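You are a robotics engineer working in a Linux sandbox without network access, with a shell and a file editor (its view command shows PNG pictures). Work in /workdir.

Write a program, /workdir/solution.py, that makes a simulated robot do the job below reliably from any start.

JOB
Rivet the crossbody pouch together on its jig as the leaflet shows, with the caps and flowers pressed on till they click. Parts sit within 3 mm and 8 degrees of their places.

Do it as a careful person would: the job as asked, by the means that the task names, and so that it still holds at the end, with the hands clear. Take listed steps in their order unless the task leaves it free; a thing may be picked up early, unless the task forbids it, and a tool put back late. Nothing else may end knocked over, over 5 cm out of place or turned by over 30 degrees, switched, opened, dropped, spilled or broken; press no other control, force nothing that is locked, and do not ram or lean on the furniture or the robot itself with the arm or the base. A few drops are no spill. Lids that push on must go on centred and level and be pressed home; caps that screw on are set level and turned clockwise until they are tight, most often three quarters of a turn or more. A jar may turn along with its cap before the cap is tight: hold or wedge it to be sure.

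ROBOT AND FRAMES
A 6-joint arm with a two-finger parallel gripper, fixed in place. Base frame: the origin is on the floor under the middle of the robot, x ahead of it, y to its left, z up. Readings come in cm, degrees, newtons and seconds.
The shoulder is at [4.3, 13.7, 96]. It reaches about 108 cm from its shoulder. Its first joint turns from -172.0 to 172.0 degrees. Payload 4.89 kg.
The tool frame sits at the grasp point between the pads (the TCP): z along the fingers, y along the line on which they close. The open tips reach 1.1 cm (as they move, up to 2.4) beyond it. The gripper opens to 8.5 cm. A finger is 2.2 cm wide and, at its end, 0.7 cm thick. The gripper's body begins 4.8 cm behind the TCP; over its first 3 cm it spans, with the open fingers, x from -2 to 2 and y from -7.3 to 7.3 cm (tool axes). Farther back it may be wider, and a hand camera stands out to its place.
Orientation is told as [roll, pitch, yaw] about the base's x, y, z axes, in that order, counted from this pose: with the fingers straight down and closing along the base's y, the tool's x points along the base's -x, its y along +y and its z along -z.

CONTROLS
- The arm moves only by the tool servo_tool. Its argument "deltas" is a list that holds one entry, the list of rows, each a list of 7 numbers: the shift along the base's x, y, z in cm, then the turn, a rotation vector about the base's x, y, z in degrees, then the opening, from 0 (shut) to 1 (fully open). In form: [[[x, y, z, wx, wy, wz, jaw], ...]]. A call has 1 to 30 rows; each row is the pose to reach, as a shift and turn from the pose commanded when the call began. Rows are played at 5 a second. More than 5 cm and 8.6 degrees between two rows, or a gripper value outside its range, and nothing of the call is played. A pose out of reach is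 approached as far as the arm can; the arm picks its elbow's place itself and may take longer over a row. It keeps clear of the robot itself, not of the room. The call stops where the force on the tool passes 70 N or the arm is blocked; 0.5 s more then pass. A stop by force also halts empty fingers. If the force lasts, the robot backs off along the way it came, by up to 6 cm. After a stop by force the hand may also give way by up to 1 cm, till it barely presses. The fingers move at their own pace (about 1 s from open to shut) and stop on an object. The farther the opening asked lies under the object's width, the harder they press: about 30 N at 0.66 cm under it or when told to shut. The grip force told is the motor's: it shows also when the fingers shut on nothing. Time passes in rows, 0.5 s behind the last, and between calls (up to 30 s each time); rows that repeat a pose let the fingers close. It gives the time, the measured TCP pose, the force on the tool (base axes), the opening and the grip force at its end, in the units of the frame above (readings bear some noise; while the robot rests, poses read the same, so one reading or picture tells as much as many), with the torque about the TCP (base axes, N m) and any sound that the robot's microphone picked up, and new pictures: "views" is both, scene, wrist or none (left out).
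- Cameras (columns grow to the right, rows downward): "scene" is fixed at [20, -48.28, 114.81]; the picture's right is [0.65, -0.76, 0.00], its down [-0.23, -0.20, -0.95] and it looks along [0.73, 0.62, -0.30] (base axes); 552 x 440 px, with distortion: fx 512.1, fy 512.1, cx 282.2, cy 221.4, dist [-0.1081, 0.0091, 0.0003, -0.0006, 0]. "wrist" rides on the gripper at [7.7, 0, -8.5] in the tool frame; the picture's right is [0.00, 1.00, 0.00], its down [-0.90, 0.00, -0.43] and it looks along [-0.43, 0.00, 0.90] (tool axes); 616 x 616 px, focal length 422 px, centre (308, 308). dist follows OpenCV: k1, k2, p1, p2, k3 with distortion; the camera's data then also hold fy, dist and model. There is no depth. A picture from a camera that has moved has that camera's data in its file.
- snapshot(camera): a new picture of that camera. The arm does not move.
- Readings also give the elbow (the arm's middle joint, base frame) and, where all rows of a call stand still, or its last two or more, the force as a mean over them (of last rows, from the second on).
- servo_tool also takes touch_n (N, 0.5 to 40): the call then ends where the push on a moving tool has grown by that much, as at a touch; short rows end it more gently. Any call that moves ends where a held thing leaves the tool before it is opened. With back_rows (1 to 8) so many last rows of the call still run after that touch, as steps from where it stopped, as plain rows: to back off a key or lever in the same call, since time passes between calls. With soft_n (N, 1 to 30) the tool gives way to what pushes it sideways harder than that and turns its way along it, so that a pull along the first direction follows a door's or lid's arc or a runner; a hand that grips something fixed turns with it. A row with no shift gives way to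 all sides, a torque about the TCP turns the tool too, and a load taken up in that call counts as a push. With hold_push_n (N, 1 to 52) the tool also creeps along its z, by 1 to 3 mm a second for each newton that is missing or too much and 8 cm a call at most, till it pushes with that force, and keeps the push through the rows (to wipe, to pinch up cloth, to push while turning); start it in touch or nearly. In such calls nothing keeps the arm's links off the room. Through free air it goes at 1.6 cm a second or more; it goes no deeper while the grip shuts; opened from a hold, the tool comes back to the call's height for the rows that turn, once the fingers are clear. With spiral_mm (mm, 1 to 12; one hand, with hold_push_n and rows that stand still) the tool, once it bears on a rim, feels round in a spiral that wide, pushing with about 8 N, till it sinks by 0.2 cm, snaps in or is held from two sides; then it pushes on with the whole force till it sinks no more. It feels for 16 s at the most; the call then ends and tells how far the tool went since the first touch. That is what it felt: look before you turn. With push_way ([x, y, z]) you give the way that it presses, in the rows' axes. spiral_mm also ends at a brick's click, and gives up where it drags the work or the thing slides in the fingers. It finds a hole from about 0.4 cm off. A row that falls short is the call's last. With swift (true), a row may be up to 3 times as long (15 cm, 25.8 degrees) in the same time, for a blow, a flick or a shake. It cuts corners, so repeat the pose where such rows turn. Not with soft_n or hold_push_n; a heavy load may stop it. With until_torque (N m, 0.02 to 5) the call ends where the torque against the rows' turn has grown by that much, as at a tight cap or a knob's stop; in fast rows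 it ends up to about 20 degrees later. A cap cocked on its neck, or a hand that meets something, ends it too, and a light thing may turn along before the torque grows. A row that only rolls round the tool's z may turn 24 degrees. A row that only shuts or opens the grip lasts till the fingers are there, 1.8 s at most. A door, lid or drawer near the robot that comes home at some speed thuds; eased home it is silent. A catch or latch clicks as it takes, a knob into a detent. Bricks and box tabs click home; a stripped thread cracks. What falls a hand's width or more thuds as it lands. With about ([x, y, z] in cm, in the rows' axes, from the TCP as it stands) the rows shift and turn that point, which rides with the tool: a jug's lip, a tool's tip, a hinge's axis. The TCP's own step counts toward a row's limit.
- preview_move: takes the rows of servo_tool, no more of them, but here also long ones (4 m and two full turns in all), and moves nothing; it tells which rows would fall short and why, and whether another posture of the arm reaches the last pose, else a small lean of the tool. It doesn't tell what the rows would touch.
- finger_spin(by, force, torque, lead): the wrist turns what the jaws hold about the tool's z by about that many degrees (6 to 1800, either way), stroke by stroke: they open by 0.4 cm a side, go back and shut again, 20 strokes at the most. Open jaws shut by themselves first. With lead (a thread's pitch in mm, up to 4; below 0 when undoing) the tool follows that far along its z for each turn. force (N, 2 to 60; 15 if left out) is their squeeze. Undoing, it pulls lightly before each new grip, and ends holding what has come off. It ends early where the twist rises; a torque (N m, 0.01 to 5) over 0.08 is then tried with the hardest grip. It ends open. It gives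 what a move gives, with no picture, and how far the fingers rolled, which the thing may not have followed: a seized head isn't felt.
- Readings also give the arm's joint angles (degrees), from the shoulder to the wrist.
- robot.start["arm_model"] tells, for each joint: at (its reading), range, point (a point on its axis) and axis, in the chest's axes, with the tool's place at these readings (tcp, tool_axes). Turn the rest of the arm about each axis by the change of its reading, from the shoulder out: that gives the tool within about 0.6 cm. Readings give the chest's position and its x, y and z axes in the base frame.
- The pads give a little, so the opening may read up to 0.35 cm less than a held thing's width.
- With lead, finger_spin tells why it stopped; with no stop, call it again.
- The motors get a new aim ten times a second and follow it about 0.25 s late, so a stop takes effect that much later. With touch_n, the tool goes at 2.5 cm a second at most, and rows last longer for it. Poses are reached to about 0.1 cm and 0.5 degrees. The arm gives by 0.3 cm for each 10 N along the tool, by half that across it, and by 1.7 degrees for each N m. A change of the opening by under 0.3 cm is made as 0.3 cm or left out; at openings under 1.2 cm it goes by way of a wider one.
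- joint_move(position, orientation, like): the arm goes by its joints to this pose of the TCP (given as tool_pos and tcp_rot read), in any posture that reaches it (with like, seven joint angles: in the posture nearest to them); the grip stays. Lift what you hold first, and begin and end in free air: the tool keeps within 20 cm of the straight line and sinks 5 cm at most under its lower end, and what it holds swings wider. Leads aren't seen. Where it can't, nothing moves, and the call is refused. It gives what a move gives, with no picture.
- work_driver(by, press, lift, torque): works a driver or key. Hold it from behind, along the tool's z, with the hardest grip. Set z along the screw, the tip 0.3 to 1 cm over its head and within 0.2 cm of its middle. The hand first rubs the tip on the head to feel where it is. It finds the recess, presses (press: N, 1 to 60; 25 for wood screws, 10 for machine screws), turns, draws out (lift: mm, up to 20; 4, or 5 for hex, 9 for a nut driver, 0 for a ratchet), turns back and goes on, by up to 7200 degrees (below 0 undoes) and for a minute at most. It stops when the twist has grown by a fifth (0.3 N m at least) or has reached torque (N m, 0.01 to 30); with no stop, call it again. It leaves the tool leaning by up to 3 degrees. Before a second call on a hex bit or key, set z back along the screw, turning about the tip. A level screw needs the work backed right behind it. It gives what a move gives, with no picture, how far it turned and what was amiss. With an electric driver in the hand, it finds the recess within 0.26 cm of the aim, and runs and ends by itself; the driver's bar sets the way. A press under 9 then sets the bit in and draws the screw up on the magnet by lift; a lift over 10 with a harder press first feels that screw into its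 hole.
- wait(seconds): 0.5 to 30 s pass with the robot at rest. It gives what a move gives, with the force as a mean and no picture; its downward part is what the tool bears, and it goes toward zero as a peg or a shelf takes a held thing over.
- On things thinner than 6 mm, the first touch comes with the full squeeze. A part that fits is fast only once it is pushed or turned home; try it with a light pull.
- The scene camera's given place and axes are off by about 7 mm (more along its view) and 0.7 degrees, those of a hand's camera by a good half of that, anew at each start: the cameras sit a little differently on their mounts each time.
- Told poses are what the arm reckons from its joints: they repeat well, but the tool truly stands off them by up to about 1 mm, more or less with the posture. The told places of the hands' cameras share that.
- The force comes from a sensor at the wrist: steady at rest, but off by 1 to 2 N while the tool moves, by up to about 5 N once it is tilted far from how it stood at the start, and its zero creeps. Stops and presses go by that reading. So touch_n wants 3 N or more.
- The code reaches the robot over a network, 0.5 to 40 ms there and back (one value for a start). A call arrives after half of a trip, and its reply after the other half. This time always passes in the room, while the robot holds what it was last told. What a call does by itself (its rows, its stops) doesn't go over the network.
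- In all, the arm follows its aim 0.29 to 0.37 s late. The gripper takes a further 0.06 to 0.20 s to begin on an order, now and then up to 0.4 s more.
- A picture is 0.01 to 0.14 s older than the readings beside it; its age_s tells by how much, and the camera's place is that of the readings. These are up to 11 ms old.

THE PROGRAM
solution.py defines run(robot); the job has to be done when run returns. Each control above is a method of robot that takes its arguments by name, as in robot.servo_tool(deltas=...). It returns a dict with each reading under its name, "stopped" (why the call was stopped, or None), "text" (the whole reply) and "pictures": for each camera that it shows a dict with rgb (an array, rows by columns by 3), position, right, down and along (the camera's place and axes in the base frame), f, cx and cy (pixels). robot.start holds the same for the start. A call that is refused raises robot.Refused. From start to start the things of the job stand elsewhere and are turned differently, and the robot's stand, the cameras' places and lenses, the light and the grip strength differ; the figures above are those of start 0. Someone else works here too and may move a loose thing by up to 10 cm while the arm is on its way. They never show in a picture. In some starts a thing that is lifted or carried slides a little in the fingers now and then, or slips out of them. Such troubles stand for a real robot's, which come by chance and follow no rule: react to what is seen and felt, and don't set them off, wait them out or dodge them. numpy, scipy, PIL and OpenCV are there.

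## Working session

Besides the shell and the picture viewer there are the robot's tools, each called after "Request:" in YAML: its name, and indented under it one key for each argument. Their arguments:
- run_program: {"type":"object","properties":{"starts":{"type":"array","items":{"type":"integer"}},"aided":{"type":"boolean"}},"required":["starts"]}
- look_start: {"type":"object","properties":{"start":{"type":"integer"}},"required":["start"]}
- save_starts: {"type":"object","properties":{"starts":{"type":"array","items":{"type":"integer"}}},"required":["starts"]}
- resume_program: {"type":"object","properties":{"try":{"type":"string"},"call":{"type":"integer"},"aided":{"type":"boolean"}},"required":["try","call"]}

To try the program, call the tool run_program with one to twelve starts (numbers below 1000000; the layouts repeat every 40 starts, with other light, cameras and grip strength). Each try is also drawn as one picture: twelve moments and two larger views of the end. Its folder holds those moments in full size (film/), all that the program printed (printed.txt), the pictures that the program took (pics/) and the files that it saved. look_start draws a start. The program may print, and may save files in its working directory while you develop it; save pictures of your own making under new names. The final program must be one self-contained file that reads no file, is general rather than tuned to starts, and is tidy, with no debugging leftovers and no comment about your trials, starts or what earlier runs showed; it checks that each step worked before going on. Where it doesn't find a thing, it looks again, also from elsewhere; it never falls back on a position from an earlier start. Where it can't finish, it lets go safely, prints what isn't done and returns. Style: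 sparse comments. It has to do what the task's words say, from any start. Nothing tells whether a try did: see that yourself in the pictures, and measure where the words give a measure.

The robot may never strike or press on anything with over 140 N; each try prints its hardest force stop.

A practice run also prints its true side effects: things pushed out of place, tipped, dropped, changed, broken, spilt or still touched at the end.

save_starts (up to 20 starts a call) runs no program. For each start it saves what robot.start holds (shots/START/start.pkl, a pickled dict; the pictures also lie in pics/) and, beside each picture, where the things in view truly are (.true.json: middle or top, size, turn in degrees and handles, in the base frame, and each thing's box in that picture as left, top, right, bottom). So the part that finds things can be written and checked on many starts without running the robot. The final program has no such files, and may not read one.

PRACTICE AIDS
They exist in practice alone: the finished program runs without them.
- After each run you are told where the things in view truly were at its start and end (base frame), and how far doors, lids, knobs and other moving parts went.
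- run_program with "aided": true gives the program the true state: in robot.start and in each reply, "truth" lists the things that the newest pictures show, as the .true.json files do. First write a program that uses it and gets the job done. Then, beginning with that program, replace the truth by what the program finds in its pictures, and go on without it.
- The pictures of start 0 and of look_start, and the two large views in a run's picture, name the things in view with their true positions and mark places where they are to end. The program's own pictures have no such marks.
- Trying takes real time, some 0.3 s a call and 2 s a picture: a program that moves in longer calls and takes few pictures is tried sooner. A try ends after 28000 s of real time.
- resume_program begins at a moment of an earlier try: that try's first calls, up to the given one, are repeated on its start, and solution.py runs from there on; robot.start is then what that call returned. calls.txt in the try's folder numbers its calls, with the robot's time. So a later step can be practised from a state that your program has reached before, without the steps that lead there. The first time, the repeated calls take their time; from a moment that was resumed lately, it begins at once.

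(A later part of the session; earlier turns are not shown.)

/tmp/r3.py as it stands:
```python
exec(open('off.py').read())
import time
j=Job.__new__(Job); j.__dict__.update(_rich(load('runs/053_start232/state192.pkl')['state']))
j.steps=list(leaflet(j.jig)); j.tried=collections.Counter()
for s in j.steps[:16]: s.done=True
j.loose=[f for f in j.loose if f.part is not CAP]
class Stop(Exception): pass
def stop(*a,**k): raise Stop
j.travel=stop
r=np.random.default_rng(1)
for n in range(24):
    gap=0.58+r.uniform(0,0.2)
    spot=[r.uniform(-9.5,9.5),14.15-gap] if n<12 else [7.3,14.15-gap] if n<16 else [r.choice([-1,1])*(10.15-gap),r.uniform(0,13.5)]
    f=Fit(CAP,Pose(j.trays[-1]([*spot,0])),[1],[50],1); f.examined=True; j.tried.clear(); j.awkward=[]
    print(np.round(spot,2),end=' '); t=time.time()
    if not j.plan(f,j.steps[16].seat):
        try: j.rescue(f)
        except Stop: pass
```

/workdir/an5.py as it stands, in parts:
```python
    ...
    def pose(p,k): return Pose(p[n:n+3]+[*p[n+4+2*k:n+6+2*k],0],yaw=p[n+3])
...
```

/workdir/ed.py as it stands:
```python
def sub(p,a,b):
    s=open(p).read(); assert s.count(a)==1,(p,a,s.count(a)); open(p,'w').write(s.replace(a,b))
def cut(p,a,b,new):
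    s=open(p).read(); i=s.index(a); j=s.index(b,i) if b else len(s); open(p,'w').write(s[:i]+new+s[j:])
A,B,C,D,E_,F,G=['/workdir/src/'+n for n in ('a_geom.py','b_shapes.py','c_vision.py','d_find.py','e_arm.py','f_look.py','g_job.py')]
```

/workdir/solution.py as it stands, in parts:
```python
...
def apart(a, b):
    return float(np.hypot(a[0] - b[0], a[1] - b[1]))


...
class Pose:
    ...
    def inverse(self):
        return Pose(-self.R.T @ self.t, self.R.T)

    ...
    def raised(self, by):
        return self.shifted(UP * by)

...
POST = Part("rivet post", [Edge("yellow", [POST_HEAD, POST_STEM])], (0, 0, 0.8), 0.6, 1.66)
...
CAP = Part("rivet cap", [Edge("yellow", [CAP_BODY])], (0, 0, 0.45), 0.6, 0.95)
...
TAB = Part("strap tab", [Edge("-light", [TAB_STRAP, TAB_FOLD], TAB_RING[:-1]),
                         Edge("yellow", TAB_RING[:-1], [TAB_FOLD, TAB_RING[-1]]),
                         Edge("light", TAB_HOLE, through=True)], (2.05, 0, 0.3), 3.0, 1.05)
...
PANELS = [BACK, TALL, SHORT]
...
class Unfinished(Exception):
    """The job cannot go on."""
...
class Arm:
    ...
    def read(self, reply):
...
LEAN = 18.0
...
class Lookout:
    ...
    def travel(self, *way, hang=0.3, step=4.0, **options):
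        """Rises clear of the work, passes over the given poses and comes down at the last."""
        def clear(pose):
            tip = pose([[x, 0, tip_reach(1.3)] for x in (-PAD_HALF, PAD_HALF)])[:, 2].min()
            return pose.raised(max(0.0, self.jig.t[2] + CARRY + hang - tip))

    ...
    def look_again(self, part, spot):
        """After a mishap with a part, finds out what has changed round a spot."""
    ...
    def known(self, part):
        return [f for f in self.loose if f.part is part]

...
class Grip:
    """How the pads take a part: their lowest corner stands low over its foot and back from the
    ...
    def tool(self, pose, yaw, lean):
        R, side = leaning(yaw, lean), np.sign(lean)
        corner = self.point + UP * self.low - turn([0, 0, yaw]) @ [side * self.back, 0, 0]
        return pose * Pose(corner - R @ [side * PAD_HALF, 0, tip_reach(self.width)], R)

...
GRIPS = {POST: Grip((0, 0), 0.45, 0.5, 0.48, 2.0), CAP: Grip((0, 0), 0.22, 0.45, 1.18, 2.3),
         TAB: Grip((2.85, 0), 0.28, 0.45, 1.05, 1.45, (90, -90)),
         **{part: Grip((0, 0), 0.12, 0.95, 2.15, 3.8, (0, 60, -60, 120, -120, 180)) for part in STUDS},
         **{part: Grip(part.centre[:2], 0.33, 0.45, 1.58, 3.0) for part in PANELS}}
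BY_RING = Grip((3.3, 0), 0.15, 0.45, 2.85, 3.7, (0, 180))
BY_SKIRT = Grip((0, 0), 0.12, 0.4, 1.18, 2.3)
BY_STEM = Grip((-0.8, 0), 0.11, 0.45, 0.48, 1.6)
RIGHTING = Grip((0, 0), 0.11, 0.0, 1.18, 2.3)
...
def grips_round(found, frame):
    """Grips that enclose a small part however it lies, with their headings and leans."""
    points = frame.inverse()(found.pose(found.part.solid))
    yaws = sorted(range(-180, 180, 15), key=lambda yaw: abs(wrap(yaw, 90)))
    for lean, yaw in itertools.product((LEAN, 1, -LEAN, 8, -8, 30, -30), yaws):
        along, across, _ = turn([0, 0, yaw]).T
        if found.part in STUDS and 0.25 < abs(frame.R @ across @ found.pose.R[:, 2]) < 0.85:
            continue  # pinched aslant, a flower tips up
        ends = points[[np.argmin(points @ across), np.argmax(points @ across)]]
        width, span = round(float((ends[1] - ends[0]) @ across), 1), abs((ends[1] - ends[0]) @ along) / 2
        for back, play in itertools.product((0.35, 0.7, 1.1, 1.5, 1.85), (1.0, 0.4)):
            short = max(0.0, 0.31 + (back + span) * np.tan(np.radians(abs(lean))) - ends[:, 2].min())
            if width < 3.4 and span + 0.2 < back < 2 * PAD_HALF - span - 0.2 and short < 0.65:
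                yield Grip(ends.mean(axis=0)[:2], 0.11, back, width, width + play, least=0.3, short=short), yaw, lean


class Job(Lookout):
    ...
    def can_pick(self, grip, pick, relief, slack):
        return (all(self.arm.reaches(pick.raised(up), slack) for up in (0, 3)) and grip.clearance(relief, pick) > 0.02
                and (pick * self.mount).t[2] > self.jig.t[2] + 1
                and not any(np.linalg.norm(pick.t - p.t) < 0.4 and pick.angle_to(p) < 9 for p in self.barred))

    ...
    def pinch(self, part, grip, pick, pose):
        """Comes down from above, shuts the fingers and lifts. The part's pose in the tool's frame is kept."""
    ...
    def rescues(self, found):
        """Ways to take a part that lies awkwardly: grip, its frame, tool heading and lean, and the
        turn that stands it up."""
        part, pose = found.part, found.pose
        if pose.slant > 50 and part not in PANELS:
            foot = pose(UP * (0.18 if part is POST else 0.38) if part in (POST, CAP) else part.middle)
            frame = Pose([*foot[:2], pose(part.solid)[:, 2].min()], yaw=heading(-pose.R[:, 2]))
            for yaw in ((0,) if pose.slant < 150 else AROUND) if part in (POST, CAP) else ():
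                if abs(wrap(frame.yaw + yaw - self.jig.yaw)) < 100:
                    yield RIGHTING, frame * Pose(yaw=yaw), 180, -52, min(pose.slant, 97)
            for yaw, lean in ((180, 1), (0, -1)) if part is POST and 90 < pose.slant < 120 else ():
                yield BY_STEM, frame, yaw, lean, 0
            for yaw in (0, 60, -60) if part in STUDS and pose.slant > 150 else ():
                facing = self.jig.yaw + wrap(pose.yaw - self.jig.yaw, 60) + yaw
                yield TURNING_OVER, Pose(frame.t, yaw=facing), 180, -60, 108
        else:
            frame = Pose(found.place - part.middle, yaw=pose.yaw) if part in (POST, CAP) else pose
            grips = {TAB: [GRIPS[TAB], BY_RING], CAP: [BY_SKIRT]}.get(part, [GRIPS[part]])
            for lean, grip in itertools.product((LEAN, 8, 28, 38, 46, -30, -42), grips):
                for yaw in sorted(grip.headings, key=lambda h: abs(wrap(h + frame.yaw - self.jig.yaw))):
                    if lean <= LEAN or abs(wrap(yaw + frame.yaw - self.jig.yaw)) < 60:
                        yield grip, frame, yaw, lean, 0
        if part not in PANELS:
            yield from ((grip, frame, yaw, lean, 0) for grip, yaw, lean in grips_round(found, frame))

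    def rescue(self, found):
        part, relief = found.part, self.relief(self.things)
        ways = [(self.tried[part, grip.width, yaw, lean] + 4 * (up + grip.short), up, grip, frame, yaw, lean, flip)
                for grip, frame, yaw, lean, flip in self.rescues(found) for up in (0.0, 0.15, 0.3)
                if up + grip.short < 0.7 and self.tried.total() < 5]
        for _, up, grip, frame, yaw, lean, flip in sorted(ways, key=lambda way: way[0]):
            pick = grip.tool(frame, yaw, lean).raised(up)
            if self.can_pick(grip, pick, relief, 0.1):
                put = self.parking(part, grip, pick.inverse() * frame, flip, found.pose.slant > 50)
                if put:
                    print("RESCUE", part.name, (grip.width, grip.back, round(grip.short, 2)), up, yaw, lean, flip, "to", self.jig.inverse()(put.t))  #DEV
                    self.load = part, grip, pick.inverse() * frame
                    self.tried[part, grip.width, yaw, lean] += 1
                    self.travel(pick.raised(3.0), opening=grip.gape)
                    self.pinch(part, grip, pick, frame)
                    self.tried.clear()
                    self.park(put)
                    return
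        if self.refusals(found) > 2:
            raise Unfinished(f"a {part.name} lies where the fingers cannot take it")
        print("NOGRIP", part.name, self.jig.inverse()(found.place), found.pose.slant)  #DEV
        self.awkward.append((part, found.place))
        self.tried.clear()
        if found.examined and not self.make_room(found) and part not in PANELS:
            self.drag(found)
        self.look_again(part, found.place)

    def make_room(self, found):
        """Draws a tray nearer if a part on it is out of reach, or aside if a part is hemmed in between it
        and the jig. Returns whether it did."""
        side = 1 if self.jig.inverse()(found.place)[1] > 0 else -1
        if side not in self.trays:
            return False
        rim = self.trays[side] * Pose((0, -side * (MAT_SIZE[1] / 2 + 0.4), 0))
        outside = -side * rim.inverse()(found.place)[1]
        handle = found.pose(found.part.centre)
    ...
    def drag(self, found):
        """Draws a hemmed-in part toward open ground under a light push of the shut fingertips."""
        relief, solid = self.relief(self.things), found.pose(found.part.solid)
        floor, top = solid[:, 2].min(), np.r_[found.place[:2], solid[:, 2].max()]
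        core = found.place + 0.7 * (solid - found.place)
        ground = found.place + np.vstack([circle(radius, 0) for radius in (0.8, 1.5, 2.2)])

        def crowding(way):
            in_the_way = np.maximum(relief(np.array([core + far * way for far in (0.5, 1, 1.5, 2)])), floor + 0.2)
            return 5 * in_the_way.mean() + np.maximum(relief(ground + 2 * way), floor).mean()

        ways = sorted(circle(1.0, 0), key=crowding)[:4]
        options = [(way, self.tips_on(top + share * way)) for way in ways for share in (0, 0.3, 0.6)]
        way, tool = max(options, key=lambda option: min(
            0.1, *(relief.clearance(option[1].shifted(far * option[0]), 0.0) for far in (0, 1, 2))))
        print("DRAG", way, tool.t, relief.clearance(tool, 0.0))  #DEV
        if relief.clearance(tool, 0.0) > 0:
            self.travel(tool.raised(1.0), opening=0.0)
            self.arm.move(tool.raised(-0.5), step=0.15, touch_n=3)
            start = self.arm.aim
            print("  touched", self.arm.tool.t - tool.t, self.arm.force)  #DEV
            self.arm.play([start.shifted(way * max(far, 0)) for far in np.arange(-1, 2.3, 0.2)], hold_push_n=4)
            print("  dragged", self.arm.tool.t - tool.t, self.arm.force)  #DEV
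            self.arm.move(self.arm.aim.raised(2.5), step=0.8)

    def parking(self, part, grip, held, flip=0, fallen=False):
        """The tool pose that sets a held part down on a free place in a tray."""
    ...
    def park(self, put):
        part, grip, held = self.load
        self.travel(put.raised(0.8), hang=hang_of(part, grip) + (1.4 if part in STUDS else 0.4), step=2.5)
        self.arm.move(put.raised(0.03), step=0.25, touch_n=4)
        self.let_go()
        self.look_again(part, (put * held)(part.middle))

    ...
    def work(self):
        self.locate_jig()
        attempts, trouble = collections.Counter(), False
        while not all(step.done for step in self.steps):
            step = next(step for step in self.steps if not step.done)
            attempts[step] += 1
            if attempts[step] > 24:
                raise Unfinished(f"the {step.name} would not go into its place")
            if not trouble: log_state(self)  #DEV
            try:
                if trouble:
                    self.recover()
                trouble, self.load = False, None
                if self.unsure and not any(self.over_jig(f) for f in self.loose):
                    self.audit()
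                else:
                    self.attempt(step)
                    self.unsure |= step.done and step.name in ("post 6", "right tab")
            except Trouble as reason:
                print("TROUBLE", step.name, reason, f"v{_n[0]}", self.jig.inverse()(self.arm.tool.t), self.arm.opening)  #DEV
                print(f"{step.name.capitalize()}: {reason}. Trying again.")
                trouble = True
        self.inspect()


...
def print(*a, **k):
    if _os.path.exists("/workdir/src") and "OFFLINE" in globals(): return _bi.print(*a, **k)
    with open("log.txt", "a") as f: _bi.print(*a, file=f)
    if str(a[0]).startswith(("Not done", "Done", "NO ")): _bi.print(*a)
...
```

Request:
run_program:
  starts: [501,534,557,568,579]

```text
start 501: the program ran to its end; ended at 941 s after 395 calls; force stops 0; side effects: none; picture: runs/057_start501/film.png
truly, at the start (base frame, cm): rivet post middle [80.6, -4.8, 76.3], turned -91.0 degrees; rivet post middle [80.5, -9.0, 76.3], turned -91.0 degrees; rivet post middle [80.4, -13.2, 76.3], turned -91.0 degrees; rivet post middle [84.8, -4.9, 76.3], turned -91.0 degrees; rivet post middle [84.7, -9.1, 76.3], turned -91.0 degrees; rivet post middle [84.6, -13.3, 76.3], turned -91.0 degrees; back panel middle [87.4, 46.8, 76.2], turned -88.0 degrees; tall pocket middle [87.5, 32.8, 76.2], turned -88.0 degrees; short pocket middle [91.9, -24.3, 76.2], turned -91.0 degrees; strap tab middle [81.3, -20.2, 76.0], turned -91.0 degrees; strap tab middle [81.2, -27.2, 76.0], turned -91.0 degrees; rivet cap middle [89.0, -5.0, 76.0], turned -91.0 degrees; rivet cap middle [88.9, -9.2, 76.0], turned -91.0 degrees; rivet cap middle [88.8, -13.4, 76.0], turned -91.0 degrees; rivet cap middle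 [93.2, -5.1, 76.0], turned -91.0 degrees; rivet cap middle [93.1, -9.3, 76.0], turned -91.0 degrees
truly, at the end (base frame, cm): back panel middle [94.1, 11.5, 77.1], turned -90.0 degrees; tall pocket middle [92.2, 11.5, 77.3], turned -90.0 degrees; short pocket middle [90.1, 11.5, 77.6], turned -90.0 degrees; strap tab middle [98.8, 18.0, 77.5], turned 91.0 degrees; strap tab middle [98.9, 4.9, 77.5], turned -92.0 degrees; rivet cap middle [98.8, 7.1, 77.7], turned -114.0 degrees; rivet cap middle [94.8, 7.1, 77.7], turned -92.0 degrees; rivet cap middle [85.3, 15.9, 77.7], turned -91.0 degrees; rivet cap middle [98.8, 15.8, 77.7], turned -96.0 degrees; rivet cap middle [94.8, 15.9, 77.7], turned -91.0 degrees; rivet cap middle [85.3, 7.1, 77.7], turned 157.0 degrees; felt flower middle [88.2, 13.1, 77.8], turned -91.0 degrees; felt flower middle [90.0, 9.6, 77.8], turned -89.0 degrees; rivet jig middle [94.0, 11.5, 76.1], turned -90.0 degrees; crossbody pouch leaflet middle [118.5, 11.5, 88.3], turned -90.0 degrees; rivet tray middle [88.2, -16.6, 75.6], turned -91.0 degrees
Done: the pouch is riveted together.

start 534: the program ran to its end; ended at 676 s after 300 calls; force stops 0; side effects: none; picture: runs/057_start534/film.png
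truly, at the start (base frame, cm): rivet post middle [70.3, 0.4, 76.3], turned -92.0 degrees; rivet post middle [70.2, -3.8, 76.3], turned -92.0 degrees; rivet post middle [70.1, -8.0, 76.3], turned -92.0 degrees; rivet post middle [74.5, 0.3, 76.3], turned -92.0 degrees; rivet post middle [74.4, -3.9, 76.3], turned -92.0 degrees; rivet post middle [74.3, -8.1, 76.3], turned -92.0 degrees; back panel middle [76.7, 50.3, 76.2], turned -90.0 degrees; tall pocket middle [76.2, 36.3, 76.2], turned -90.0 degrees; short pocket middle [81.5, -19.2, 76.2], turned -92.0 degrees; strap tab middle [71.0, -15.0, 76.0], turned -92.0 degrees; strap tab middle [70.8, -22.0, 76.0], turned -92.0 degrees; rivet cap middle [78.7, 0.2, 76.0], turned -92.0 degrees; rivet cap middle [78.6, -4.0, 76.0], turned -92.0 degrees; rivet cap middle [78.5, -8.2, 76.0], turned -92.0 degrees; rivet cap middle [82.9, 0.1, 76.0], turned -92.0 degrees; rivet cap middle [82.8, -4.1, 76.0], turned -92.0 degrees
truly, at the end (base frame, cm): back panel middle [84.0, 16.5, 77.1], turned -90.0 degrees; tall pocket middle [82.2, 16.5, 77.3], turned -90.0 degrees; short pocket middle [80.1, 16.5, 77.6], turned -90.0 degrees; strap tab middle [88.7, 23.0, 77.5], turned 91.0 degrees; strap tab middle [88.8, 9.9, 77.5], turned -92.0 degrees; rivet cap middle [88.8, 12.1, 77.7], turned -92.0 degrees; rivet cap middle [84.8, 12.1, 77.7], turned -7.0 degrees; rivet cap middle [75.3, 20.9, 77.7], turned -94.0 degrees; rivet cap middle [88.8, 20.9, 77.7], turned -92.0 degrees; rivet cap middle [84.8, 20.9, 77.7], turned -92.0 degrees; rivet cap middle [75.3, 12.1, 77.7], turned -92.0 degrees; felt flower middle [78.2, 18.1, 77.8], turned -91.0 degrees; felt flower middle [80.0, 14.6, 77.8], turned -91.0 degrees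; rivet jig middle [84.0, 16.5, 76.1], turned -90.0 degrees; crossbody pouch leaflet middle [108.5, 16.5, 88.3], turned -90.0 degrees; panel tray middle [76.6, 43.3, 75.6], turned -90.0 degrees
Done: the pouch is riveted together.

start 557: the program ran to its end; ended at 1403 s after 535 calls; force stops 0; side effects: none; picture: runs/057_start557/film.png
truly, at the start (base frame, cm): rivet post middle [69.0, 5.9, 76.3], turned -92.0 degrees; rivet post middle [68.8, 1.7, 76.3], turned -92.0 degrees; rivet post middle [68.7, -2.5, 76.3], turned -92.0 degrees; rivet post middle [73.2, 5.8, 76.3], turned -92.0 degrees; rivet post middle [73.0, 1.6, 76.3], turned -92.0 degrees; rivet post middle [72.9, -2.6, 76.3], turned -92.0 degrees; back panel middle [76.3, 59.9, 76.2], turned -87.0 degrees; tall pocket middle [76.8, 45.9, 76.2], turned -87.0 degrees; short pocket middle [80.0, -13.8, 76.2], turned -92.0 degrees; strap tab middle [69.5, -9.5, 76.0], turned -92.0 degrees; strap tab middle [69.2, -16.5, 76.0], turned -92.0 degrees; rivet cap middle [77.4, 5.6, 76.0], turned -92.0 degrees; rivet cap middle [77.2, 1.4, 76.0], turned -92.0 degrees; rivet cap middle [77.1, -2.8, 76.0], turned -92.0 degrees; rivet cap middle [81.6, 5.5, 76.0], turned -92.0 degrees; rivet cap middle [81.4, 1.3, 76.0], turned -92.0 degrees
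truly, at the end (base frame, cm): back panel middle [84.0, 21.5, 77.1], turned -90.0 degrees; tall pocket middle [82.1, 21.5, 77.3], turned -90.0 degrees; short pocket middle [80.1, 21.5, 77.6], turned -90.0 degrees; strap tab middle [88.7, 28.0, 77.5], turned 91.0 degrees; strap tab middle [88.8, 14.9, 77.5], turned -92.0 degrees; rivet cap middle [88.8, 17.1, 77.7], turned -9.0 degrees; rivet cap middle [84.8, 17.1, 77.7], turned -7.0 degrees; rivet cap middle [75.3, 25.9, 77.7], turned -93.0 degrees; rivet cap middle [88.8, 25.9, 77.7], turned -89.0 degrees; rivet cap middle [84.8, 25.9, 77.7], turned -92.0 degrees; rivet cap middle [75.3, 17.1, 77.7], turned -20.0 degrees; felt flower middle [78.2, 23.1, 77.8], turned -152.0 degrees; felt flower middle [80.0, 19.6, 77.8], turned -91.0 degrees; rivet jig middle [84.0, 21.5, 76.1], turned -90.0 degrees; crossbody pouch leaflet middle [108.5, 21.5, 88.3], turned -90.0 degrees; rivet tray middle [76.4, -6.1, 75.6], turned -92.0 degrees
Done: the pouch is riveted together.

start 568: the program ran to its end; ended at 1152 s after 453 calls; force stops 0; side effects: none; picture: runs/057_start568/film.png
truly, at the start (base frame, cm): rivet post middle [70.2, -0.7, 76.3], turned -90.0 degrees; rivet post middle [70.2, -4.9, 76.3], turned -90.0 degrees; rivet post middle [70.2, -9.1, 76.3], turned -90.0 degrees; rivet post middle [74.4, -0.7, 76.3], turned -90.0 degrees; rivet post middle [74.4, -4.9, 76.3], turned -90.0 degrees; rivet post middle [74.4, -9.1, 76.3], turned -90.0 degrees; back panel middle [76.6, 54.7, 76.2], turned -90.0 degrees; tall pocket middle [76.2, 40.7, 76.2], turned -90.0 degrees; short pocket middle [81.9, -20.0, 76.2], turned -90.0 degrees; strap tab middle [71.2, -16.1, 76.0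], turned -90.0 degrees; strap tab middle [71.2, -23.1, 76.0], turned -90.0 degrees; rivet cap middle [78.6, -0.7, 76.0], turned -90.0 degrees; rivet cap middle [78.6, -4.9, 76.0], turned -90.0 degrees; rivet cap middle [78.6, -9.1, 76.0], turned -90.0 degrees; rivet cap middle [82.8, -0.7, 76.0], turned -90.0 degrees; rivet cap middle [82.8, -4.9, 76.0], turned -90.0 degrees
truly, at the end (base frame, cm): back panel middle [84.0, 16.5, 77.1], turned -90.0 degrees; tall pocket middle [82.1, 16.4, 77.3], turned -90.0 degrees; short pocket middle [80.0, 16.4, 77.6], turned -90.0 degrees; strap tab middle [88.8, 23.0, 77.5], turned 90.0 degrees; strap tab middle [88.8, 9.9, 77.5], turned -91.0 degrees; rivet cap middle [88.8, 12.0, 77.7], turned -90.0 degrees; rivet cap middle [75.3, 12.1, 77.7], turned 68.0 degrees; rivet cap middle [75.3, 20.9, 77.7], turned -90.0 degrees; rivet cap middle [88.8, 20.9, 77.7], turned 116.0 degrees; rivet cap middle [84.8, 20.9, 77.7], turned -90.0 degrees; rivet cap middle [84.8, 12.1, 77.7], turned -91.0 degrees; felt flower middle [78.1, 18.0, 77.8], turned 90.0 degrees; felt flower middle [79.9, 14.5, 77.8], turned -147.0 degrees; rivet jig middle [84.0, 16.5, 76.1], turned -90.0 degrees; crossbody pouch leaflet middle [108.5, 16.5, 88.3], turned -90.0 degrees; rivet tray middle [78.1, -11.9, 75.6], turned -90.0 degrees
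Done: the pouch is riveted together.

start 579: the program ran to its end; ended at 819 s after 267 calls; force stops 0; side effects: none; picture: runs/057_start579/film.png
truly, at the start (base frame, cm): rivet post middle [68.5, 3.5, 76.3], turned -86.0 degrees; rivet post middle [68.8, -0.6, 76.3], turned -86.0 degrees; rivet post middle [69.1, -4.8, 76.3], turned -86.0 degrees; rivet post middle [72.7, 3.8, 76.3], turned -86.0 degrees; rivet post middle [73.0, -0.3, 76.3], turned -86.0 degrees; rivet post middle [73.3, -4.5, 76.3], turned -86.0 degrees; back panel middle [76.8, 59.1, 76.2], turned -93.0 degrees; tall pocket middle [75.8, 45.1, 76.2], turned -93.0 degrees; short pocket middle [81.6, -14.9, 76.2], turned -86.0 degrees; strap tab middle [70.7, -11.8, 76.0], turned -86.0 degrees; strap tab middle [71.2, -18.7, 76.0], turned -86.0 degrees; rivet cap middle [76.9, 4.2, 76.0], turned -86.0 degrees; rivet cap middle [77.2, 0.0, 76.0], turned -86.0 degrees; rivet cap middle [77.5, -4.2, 76.0], turned -86.0 degrees; rivet cap middle [81.1, 4.5, 76.0], turned -86.0 degrees; rivet cap middle [81.4, 0.3, 76.0], turned -86.0 degrees
truly, at the end (base frame, cm): rivet post middle [78.3, 5.7, 76.4], turned 61.0 degrees; back panel middle [76.8, 59.1, 76.2], turned -93.0 degrees; tall pocket middle [75.8, 45.1, 76.2], turned -93.0 degrees; short pocket middle [81.6, -14.8, 76.2], turned -86.0 degrees; strap tab middle [70.7, -11.8, 76.0], turned -86.0 degrees; strap tab middle [71.2, -18.7, 76.0], turned -86.0 degrees; rivet cap middle [76.9, 4.1, 76.0], turned -86.0 degrees; rivet cap middle [77.2, 0.0, 76.0], turned -86.0 degrees; rivet cap middle [77.5, -4.2, 76.0], turned -86.0 degrees; rivet cap middle [81.4, 3.4, 76.0], turned -94.0 degrees;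 rivet cap middle [81.4, 0.3, 76.0], turned -86.0 degrees; rivet cap middle [81.7, -3.9, 76.0], turned -86.0 degrees; felt flower middle [85.2, 3.7, 76.1], turned -80.0 degrees; felt flower middle [85.3, -2.0, 76.1], turned -86.0 degrees; rivet tray middle [77.2, -7.6, 75.6], turned -86.0 degrees; rivet jig middle [84.0, 21.5, 76.1], turned -90.0 degrees
Not done: post 6, back panel, tall pocket, short pocket, left tab, right tab, cap 1, cap 2, cap 3, cap 4, cap 5, cap 6, yellow flower, pink flower (the post 6 would not go into its place).
```

```bash
cd /workdir && cp final_v14.py solution.py; for r in runs/057_start{557,568,579}; do echo "$r"; grep "FALL\|RESCUE\|TROUBLE\|NOGRIP\|DRAG\|dragged\|SWEEP\|swept\|BAD\|NOTRAY" $r/log.txt | sed 's/np.float64//g; s/ to \[.*//; s/\(\.[0-9][0-9]\)[0-9]*/\1/g' | cut -c1-100; done; grep EXAMINED runs/057_start579/log.txt | sed 's/array//g' | cut -c1-170 | tail -22
```

```text
runs/057_start557
FALL post 1 [0.90, 13.50]
TROUBLE post 1 the part left the fingers v9 [  1.81 -14.06   5.07] 0.0
TROUBLE post 3 the rivet post is not where it was v21 [ -6.75 -15.52   5.16] 2.0
FALL post 3 [9.26, 13.46]
TROUBLE post 3 the part left the fingers v28 [ 10.2  -14.39   5.12] 0.0
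NOGRIP rivet post [ 10.33 -14.43  -0.09] 0.00
DRAG [-0.97 -0.26  0.  ] [85.75  7.08 79.52] 0.84
  dragged [-2.08 -0.57 -0.51] [ 2.2 -0.6  2. ]
NOGRIP rivet post [  8.85 -14.98  -0.5 ] 106.00
DRAG [-1.  0.  0.] [84.27  6.51 79.01] 0.33
  dragged [-2.14 -0.04 -0.69] [0.5 0.2 0.5]
NOGRIP rivet post [  8.84 -14.99  -0.48] 106.00
DRAG [-1.  0.  0.] [84.27  6.5  79.03] 0.35
  dragged [-2.15  0.02 -0.81] [ 2.3 -1.1  2.5]
NOGRIP rivet post [  8.85 -14.98  -0.49] 106.00
DRAG [-1.  0.  0.] [84.27  6.51 79.02] 0.34
  dragged [-2.11 -0.02 -0.81] [2.1 0.  3. ]
RESCUE rivet post (1.8, 0.35, (0.3)) 0.3 -90 30 0
TROUBLE post 6 the fingers missed the rivet post v66 [  8.62 -14.17   1.92] 2.8
NOGRIP rivet post [  8.12 -15.31  -0.46] 105.99
DRAG [-0.97  0.26  0.  ] [83.54  6.17 79.06] 0.37
  dragged [-2.22  0.58 -0.8 ] [ 2.2 -0.7  4.2]
NOGRIP rivet post [  8.1  -15.2   -0.48] 105.99
DRAG [-0.97  0.26  0.  ] [83.53  6.28 79.03] 0.35
  dragged [-2.17  0.58 -0.78] [ 0.4 -0.8  0.2]
NOGRIP rivet post [  7.88 -14.95  -0.48] 105.99
DRAG [-1.  0.  0.] [83.3   6.54 79.04] 0.90
  dragged [-2.18 -0.01 -0.52] [ 0.3 -1.1  0.2]
NOGRIP rivet post [  7.51 -14.79  -0.47] 105.99
DRAG [-1.  0.  0.] [82.93  6.69 79.04] 0.91
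  dragged [-2.16  0.04 -0.33] [ 0.7 -0.4  0.6]
RESCUE rivet post (1.2, 1.1, (0.12)) 0.3 15 18.0 0
TROUBLE post 6 the fingers missed the rivet post v92 [  7.15 -14.91   2.48] 2.2
RESCUE rivet post (1.2, 1.5, (0.25)) 0.3 -165 -18.0 0
TROUBLE post 6 the fingers missed the rivet post v98 [  6.75 -15.19   2.17] 1.6
NOGRIP rivet post [  6.62 -14.23  -0.48] 105.99
DRAG [-0.87 -0.5   0.  ] [82.04  7.24 79.04] 0.36
  dragged [-1.91 -1.07 -0.72] [ 0.6 -0.1  0.7]
NOGRIP rivet post [  6.42 -14.39  -0.46] 105.99
DRAG [-0.87 -0.5   0.  ] [81.84  7.09 79.06] 0.38
  dragged [-1.89 -1.15 -0.79] [ 1.2 -0.5  1.7]
NOGRIP rivet post [  6.09 -14.49  -0.47] 105.99
DRAG [-0.87 -0.5   0.  ] [81.51  6.98 79.05] 0.79
  dragged [-1.91 -1.13 -0.78] [ 1.  -0.4  1.2]
RESCUE rivet post (1.6, 0.7, (0.22)) 0.0 -135 8 0
RESCUE rivet post (1.18, 0.0, 0.0) 0.0 180 -52 97
FALL post 6 [-0.26, 13.31]
TROUBLE post 6 the part left the fingers v130 [  0.6  -14.18   5.09] 0.0
FALL cap 2 [-6.53, 13.40]
TROUBLE cap 2 the part left the fingers v163 [ -5.6  -13.91   4.83] 0.0
RESCUE rivet cap (1.18, 0.4, 0.0) 0.0 -90 8 0
FALL cap 4 [-7.85, 13.30]
TROUBLE cap 4 the part left the fingers v179 [ -6.98 -14.01   4.84] 0.0
RESCUE rivet cap (1.18, 0.4, 0.0) 0.15 -90 18.0 0
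FALL cap 6 [-4.90, 13.54]
TROUBLE cap 6 the part left the fingers v195 [ -3.94 -13.88   4.79] 0.0
RESCUE rivet cap (1.18, 0.4, 0.0) 0.0 -90 -42 0
FALL pink flower [1.48, 12.40]
TROUBLE pink flower the part left the fingers v211 [  1.88 -15.2    4.78] 0.0
runs/057_start568
FALL post 6 [5.71, 13.42]
TROUBLE post 6 the part left the fingers v24 [  7.85 -15.52   5.03] 0.0
FALL cap 1 [0.12, 13.54]
TROUBLE cap 1 the part left the fingers v55 [  2.31 -15.45   4.81] 0.0
RESCUE rivet cap (1.18, 0.4, 0.0) 0.3 -90 -30 0
TROUBLE cap 1 the fingers missed the rivet cap v61 [  2.65 -16.23   2.35] 2.27
RESCUE rivet cap (1.18, 0.4, 0.0) 0.3 -90 -42 0
TROUBLE cap 1 the fingers missed the rivet cap v67 [  2.66 -16.47   2.23] 2.27
NOGRIP rivet cap [  2.67 -15.01  -0.47] 0.00
DRAG [-0.71 -0.71  0.  ] [78.02  1.44 78.74] 0.10
  dragged [-1.55 -1.53  0.06] [0.1 1.1 2.8]
RESCUE rivet cap (1.18, 0.4, 0.0) 0.3 -60 -30 0
TROUBLE cap 1 the fingers missed the rivet cap v78 [  1.99 -16.76   2.36] 2.27
RESCUE rivet cap (1.18, 0.4, 0.0) 0.3 -60 -42 0
TROUBLE cap 1 the fingers missed the rivet cap v84 [  1.97 -16.93   1.97] 2.27
RESCUE rivet cap (1.18, 0.4, 0.0) 0.3 -90 -30 0
TROUBLE cap 1 the fingers missed the rivet cap v90 [  1.25 -16.3    2.42] 2.27
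RESCUE rivet cap (1.18, 0.4, 0.0) 0.15 -90 -42 0
TROUBLE cap 1 the fingers missed the rivet cap v96 [  1.38 -16.58   2.06] 2.27
NOGRIP rivet cap [  1.63 -14.91  -0.48] 9.57e-05
DRAG [-0.5  -0.87  0.  ] [76.98  1.54 78.73] 0.09
  dragged [-1.1  -1.9   0.03] [0.9 1.8 4.1]
FALL cap 4 [0.73, 13.54]
TROUBLE cap 4 the part left the fingers v114 [  2.98 -15.23   4.85] 0.0
RESCUE rivet cap (1.18, 0.4, 0.0) 0.15 -90 -42 0
TROUBLE cap 6 the fingers missed the rivet cap v123 [  3.29 -16.45   2.08] 2.27
RESCUE rivet cap (1.18, 0.4, 0.0) 0.3 -90 -42 0
TROUBLE cap 6 the fingers missed the rivet cap v128 [  3.3  -16.17   2.21] 2.27
RESCUE rivet cap (1.18, 0.4, 0.0) 0.3 -90 -42 0
TROUBLE cap 6 the fingers missed the rivet cap v139 [  3.25 -16.     2.18] 2.27
NOGRIP rivet cap [  3.28 -14.51  -0.47] 0.00
DRAG [-0. -1.  0.] [78.62  1.94 78.74] 0.10
  dragged [-0.   -2.17  0.03] [0.6 3.2 4.3]
FALL cap 6 [4.86, 13.39]
TROUBLE cap 6 the part left the fingers v150 [  7.18 -14.98   4.84] 0.0
FALL yellow flower [3.07, 12.56]
TROUBLE yellow flower the part left the fingers v158 [  4.84 -15.78   4.72] 0.0
RESCUE pink flower (3.2, 0.35, 0.0) 0.0 -180 1 0
FALL pink flower [(8.44), 3.61]
TROUBLE pink flower the part left the fingers v172 [ 10.3  -24.72   4.84] 0.0
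runs/057_start579
FALL post 1 [7.31, 13.33]
TROUBLE post 1 the part left the fingers v9 [  7.62 -15.22   5.1 ] 0.0
FALL post 4 [8.74, 13.53]
TROUBLE post 4 the part left the fingers v24 [  9.01 -14.87   5.1 ] 0.0
NOGRIP rivet post [  9.24 -14.92  -0.09] 0.00
DRAG [-0.97 -0.26  0.  ] [84.66  6.56 79.57] 0.85
  dragged [-2.11 -0.56 -0.53] [0.7 0.2 0. ]
NOGRIP rivet post [  8.09 -15.93  -0.49] 106.00
DRAG [-0.97  0.26  0.  ] [83.52  5.54 79.07] 0.34
  dragged [-2.13  0.61 -0.88] [ 0.8  0.2 -0.2]
NOGRIP rivet post [  7.93 -15.7   -0.51] 105.99
DRAG [-1.  0.  0.] [83.36  5.77 79.05] 0.32
  dragged [-2.22 -0.02 -0.8 ] [ 1.  -0.2 -0.3]
NOGRIP rivet post [  7.61 -15.53  -0.5 ] 105.99
DRAG [-0.5  -0.87  0.  ] [83.04  5.94 79.06] 0.33
  dragged [-1.07 -1.96 -1.16] [ 0.9  0.  -0.4]
RESCUE rivet post (1.8, 0.7, (0.43)) 0.15 75 30 0
TROUBLE post 6 the fingers missed the rivet post v62 [  8.22 -16.41   1.99] 2.2
RESCUE rivet post (1.2, 1.5, (0.25)) 0.3 15 18.0 0
TROUBLE post 6 the fingers missed the rivet post v68 [  6.51 -16.29   2.19] 1.6
RESCUE rivet post (1.6, 0.7, (0.4)) 0.15 45 18.0 0
TROUBLE post 6 the fingers missed the rivet post v74 [  6.86 -16.22   2.26] 2.0
NOGRIP rivet post [  6.18 -14.73  -0.47] 105.99
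DRAG [-0. -1.  0.] [81.59  6.72 79.09] 0.37
  dragged [-0.01 -2.17 -0.31] [0.7 1.1 1.7]
RESCUE rivet post (1.8, 0.35, (0.23)) 0.15 105 30 0
TROUBLE post 6 the fingers missed the rivet post v85 [  5.97 -16.35   1.98] 2.8
RESCUE rivet post (1.8, 0.35, (0.3)) 0.3 90 30 0
TROUBLE post 6 the fingers missed the rivet post v91 [  5.46 -15.88   2.17] 2.8
RESCUE rivet post (1.8, 0.35, (0.03)) 0.0 -75 1 0
TROUBLE post 6 the fingers missed the rivet post v97 [  4.99 -15.99   2.55] 2.8
RESCUE rivet post (1.8, 0.7, (0.5)) 0.0 -90 -30 0
TROUBLE post 6 the fingers missed the rivet post v106 [  4.41 -16.4    1.81] 2.8
RESCUE rivet post (1.8, 0.7, (0.43)) 0.15 -75 -30 0
TROUBLE post 6 the fingers missed the rivet post v112 [  3.88 -16.1    1.99] 2.8
NOGRIP rivet post [  3.17 -15.02  -0.46] 105.99
DRAG [-0. -1.  0.] [78.59  6.41 79.1 ] 0.38
  dragged [ 0.03 -2.22 -0.47] [ 0.7  0.1 -0.1]
RESCUE rivet post (1.8, 0.35, (0.23)) 0.3 105 30 0
TROUBLE post 6 the fingers missed the rivet post v123 [  3.06 -16.23   2.15] 2.8
NOGRIP rivet post [  2.46 -15.49  -0.46] 105.99
DRAG [ 0.26 -0.97  0.  ] [77.88  5.94 79.1 ] 0.38
  dragged [ 0.54 -2.17 -0.4 ] [ 0.5  0.2 -0.1]
NOGRIP rivet post [  2.18 -16.15  -0.44] 106.00
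DRAG [0.97 0.26 0.  ] [77.61  5.27 79.12] 0.25
  dragged [ 2.09  0.58 -0.36] [ 0.1 -0.7 -0.1]
EXAMINED v14 rivet post [  7.64 -15.16  -0.08] [('rivet post', ([  7.83, -15.24,  -0.91]), 0, 0, 2.59)]
EXAMINED v29 rivet post [  9.02 -14.85  -0.08] [('rivet post', ([  9.24, -14.92,  -0.89]), 0, 0, 2.49)]
EXAMINED v35 rivet post [  8.06 -15.85  -0.38] [('rivet post', ([  8.78, -15.59,  -0.27]), 106, -154, 2.43)]
EXAMINED v40 rivet post [  7.99 -15.58  -0.38] [('rivet post', ([  8.55, -15.24,  -0.29]), 106, -143, 2.38)]
EXAMINED v51 rivet post [  7.64 -15.41  -0.38] [('rivet post', ([  8.12, -14.95,  -0.28]), 106, -130, 2.4)]
EXAMINED v56 rivet post [  7.64 -15.43  -0.38] [('rivet post', ([  8.11, -14.98,  -0.26]), 106, -130, 2.51)]
EXAMINED v59 pink flower [  9.72 -17.82  -0.18] [('pink flower', ([  9.69, -17.85,  -0.89]), 0, 11, 2.71)]
EXAMINED v62 rivet post [  4.67 -17.26  -0.43] [('rivet cap', ([  4.8 , -17.35,  -0.92]), 0, 0, 2.58)]
EXAMINED v67 rivet post [  6.7  -15.51  -0.38] [('rivet post', ([  7.17, -15.04,  -0.24]), 106, -131, 2.47)]
EXAMINED v73 rivet post [  6.81 -15.48  -0.38] [('rivet post', ([  7.27, -15.07,  -0.24]), 106, -136, 2.53)]
EXAMINED v79 rivet post [  6.26 -14.72  -0.38] [('rivet post', ([  6.93, -14.86,  -0.25]), 106, 171, 2.11)]
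EXAMINED v85 rivet post [  6.03 -15.83  -0.38] [('rivet post', ([  6.64, -15.99,  -0.27]), 106, 168, 2.29)]
EXAMINED v90 rivet post [  5.49 -15.23  -0.38] [('rivet post', ([  6.16, -15.19,  -0.26]), 106, -176, 2.44)]
EXAMINED v96 rivet post [  4.89 -15.36  -0.38] [('rivet post', ([  5.51, -15.5 ,  -0.23]), 106, 170, 2.38)]
EXAMINED v102 rivet post [  4.51 -15.47  -0.38] [('rivet post', ([  5.15, -15.48,  -0.26]), 106, -180, 2.39)]
EXAMINED v105 rivet post [  5.87 -17.99  -0.43] [('rivet cap', ([  5.97, -18.1 ,  -0.9 ]), 0, 0, 2.62)]
EXAMINED v111 rivet post [  3.92 -15.22  -0.38] [('rivet post', ([  4.56, -15.37,  -0.25]), 106, 170, 2.31)]
EXAMINED v117 rivet post [  3.27 -14.98  -0.38] [('rivet post', ([  3.94, -15.02,  -0.24]), 106, -180, 2.26)]
EXAMINED v123 rivet post [  3.17 -15.74  -0.38] [('rivet post', ([  3.77, -15.93,  -0.24]), 106, 164, 2.47)]
EXAMINED v128 rivet post [  2.57 -15.5   -0.38] [('rivet post', ([  3.22, -15.58,  -0.24]), 106, 174, 2.36)]
EXAMINED v134 rivet post [  2.36 -16.1   -0.38] [('rivet post', ([  2.94, -16.  ,  -0.22]), 106, -168, 2.54)]
EXAMINED v139 rivet post [  3.23 -15.69  -0.43] [('rivet post', ([  3.44, -15.83,  -0.56]), 45, 4, 2.31)]
```

```bash
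cd /workdir && cp -r src src_v15
python - <<'E'
from ed import *
sub(G,'''BY_SKIRT = Grip((0, 0), 0.12, 0.4, 1.18, 2.3)
''','''BY_TIP = Grip((0, 0), 0.9, 0.5, 0.48, 1.6)
''')
sub(G,'''            grips = {TAB: [GRIPS[TAB], BY_RING], CAP: [BY_SKIRT]}.get(part, [GRIPS[part]])
''','''            grips = {TAB: [GRIPS[TAB], BY_RING], POST: [GRIPS[POST], BY_TIP], CAP: []}.get(part, [GRIPS[part]])
''')
sub(G,'''(LEAN, 1, -LEAN, 8, -8, 30, -30), yaws)''','''(LEAN, 1, -LEAN, 8, -8, 30, -30, 40, -40), yaws)''')
sub(G,'''            if width < 3.4 and span''','''            short += 0.3 * (found.part is POST and width > 1.6)  # pinched end to end, a post springs out
            if width < 3.4 and span''')
s=open(G).read()
a=s.index('    def rescue(self, found):'); b=s.index('    def make_room')
s=s[:a]+'''    def shift(self, found, bold=False):
        """Moves a part to a free place, with a sure grip or, if bold, a shallow one. Returns whether it could."""
        part, relief, fallen = found.part, self.relief(self.things), found.pose.slant > 50
        limit = 0.7 if bold else 0.25 if part is POST and fallen else 0.48
        ways = [(self.tried[part, grip.width, yaw, lean] + 4 * (up + grip.short), up, grip, frame, yaw, lean, flip)
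                for grip, frame, yaw, lean, flip in self.rescues(found) for up in (0.0, 0.15, 0.3)
                if up + grip.short < limit]
        for _, up, grip, frame, yaw, lean, flip in sorted(ways, key=lambda way: way[0]):
            pick = grip.tool(frame, yaw, lean).raised(up)
            if self.can_pick(grip, pick, relief, 0.1):
                put = self.parking(part, grip, pick.inverse() * frame, flip, fallen)
                if put:
                    print("RESCUE", part.name, (grip.width, grip.back, round(grip.short, 2)), up, yaw, lean, flip, "to", self.jig.inverse()(put.t))  #DEV
                    self.load = part, grip, pick.inverse() * frame
                    self.tried[part, grip.width, yaw, lean] += 1
                    self.travel(pick.raised(3.0), opening=grip.gape)
                    self.pinch(part, grip, pick, frame)
                    self.tried.clear()
                    self.park(put)
                    return True
        return False

    def rescue(self, found):
        """Brings a part that cannot go straight to its seat into a better position, or leaves it for later."""
        part, refusals = found.part, self.refusals(found)
        if self.tried.total() < 4 and self.shift(found, bold=refusals > 2):
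            return
        if refusals > 4:
            raise Unfinished(f"a {part.name} lies where the fingers cannot take it")
        print("NOGRIP", part.name, self.jig.inverse()(found.place), found.pose.slant)  #DEV
        self.tried.clear()
        if found.examined and all(map(self.refusals, self.known(part))) and not self.make_room(found):
            if self.clear_round(found):
                return
            if part not in PANELS:
                self.drag(found)
        self.awkward.append((part, found.place))
        self.look_again(part, found.place)

    def clear_round(self, found):
        """Moves away a small part that stands too near. Returns whether it did."""
        others = sorted(self.loose, key=lambda other: apart(other.place, found.place))
        for other in others:
            if other.part not in PANELS and apart(other.place, found.place) < other.part.radius + 3:
                self.loose = [f for f in others if f is not other] + [found]
                if self.shift(other):
                    return True
        self.loose = others
        return False

'''+s[b:]
open(G,'w').write(s)
sub(G,'''        floor, top = solid[:, 2].min(), np.r_[found.place[:2], solid[:, 2].max()]
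''','''        floor, top = solid[:, 2].min(), solid[solid[:, 2] > solid[:, 2].max() - 0.03].mean(axis=0)
''')
sub(G,'''for share in (0, 0.3, 0.6)]
        way, tool''','''for share in (-0.3, 0, 0.3, 0.6)]
        way, tool''')
sub(G,'attempts[step] > 24','attempts[step] > 40')
E
awk 'length>120 && !/#DEV/' src/*.py; sed -i 's/print(np.round(spot,2),end=. .); t=time.time()/print(np.round(spot,2),end=" "); j.look_again=stop/' /tmp/r3.py; time python /tmp/r3.py | sed 's/np.float64//; s/ to \[.*//'
```

```text
[ 8.56 13.47] NOGRIP rivet cap [  9.502 -13.949  -0.43 ] 0.0
RESCUE pink flower (3.1, 1.5, (0.08)) 0.3 45 18.0 0
[ 8.52 13.54] NOGRIP rivet cap [  9.469 -13.875  -0.43 ] 0.0
[-1.46 13.51] RESCUE rivet cap (1.2, 0.35, (0.15)) 0.0 -90 1 0
[-1.73 13.4 ] RESCUE rivet cap (1.2, 0.35, (0.15)) 0.0 -90 1 0
[-8.98 13.46] NOGRIP rivet cap [ -8.029 -13.571  -0.43 ] 0.0
[ 0.72 13.42] RESCUE rivet cap (1.2, 0.35, (0.15)) 0.0 -90 1 0
[ 5.48 13.5 ] RESCUE rivet cap (1.2, 0.35, (0.15)) 0.0 -90 1 0
[-0.88 13.51] RESCUE rivet cap (1.2, 0.35, (0.15)) 0.0 -90 1 0
[-1.84 13.54] RESCUE rivet cap (1.2, 0.35, (0.15)) 0.0 -90 1 0
[-4.52 13.53] RESCUE rivet cap (1.2, 0.35, (0.15)) 0.0 -90 1 0
[-4.17 13.42] RESCUE rivet cap (1.2, 0.35, (0.15)) 0.0 -90 1 0
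[ 9.13 13.47] NOGRIP rivet cap [ 10.077 -13.956  -0.43 ] 0.0
[ 7.3  13.38] NOGRIP rivet cap [  8.242 -14.011  -0.43 ] 0.0
[ 7.3  13.43] NOGRIP rivet cap [  8.243 -13.964  -0.43 ] 0.0
[ 7.3  13.46] NOGRIP rivet cap [  8.243 -13.927  -0.43 ] 0.0
[ 7.3  13.51] NOGRIP rivet cap [  8.245 -13.874  -0.43 ] 0.0
[-9.54  6.97] RESCUE rivet cap (1.2, 0.35, (0.15)) 0.0 0 1 0
[9.55 8.42] RESCUE rivet cap (1.2, 0.35, (0.15)) 0.3 -180 1 0
[-9.41 12.38] RESCUE rivet cap (1.2, 0.35, (0.19)) 0.15 0 8 0
[9.56 7.14] NOGRIP rivet cap [ 10.366 -20.301  -0.43 ] 0.0
[-9.48  8.66] RESCUE rivet cap (1.2, 0.35, (0.15)) 0.0 0 1 0
[-9.4  8. ] RESCUE rivet cap (1.2, 0.35, (0.15)) 0.0 0 1 0
[-9.52  6.88] RESCUE rivet cap (1.2, 0.35, (0.15)) 0.0 0 1 0
[ 9.47 10.17] RESCUE rivet cap (1.2, 0.35, (0.15)) 0.0 -180 1 0
real	0m18.425s
user	0m18.233s
sys	0m0.223s
```

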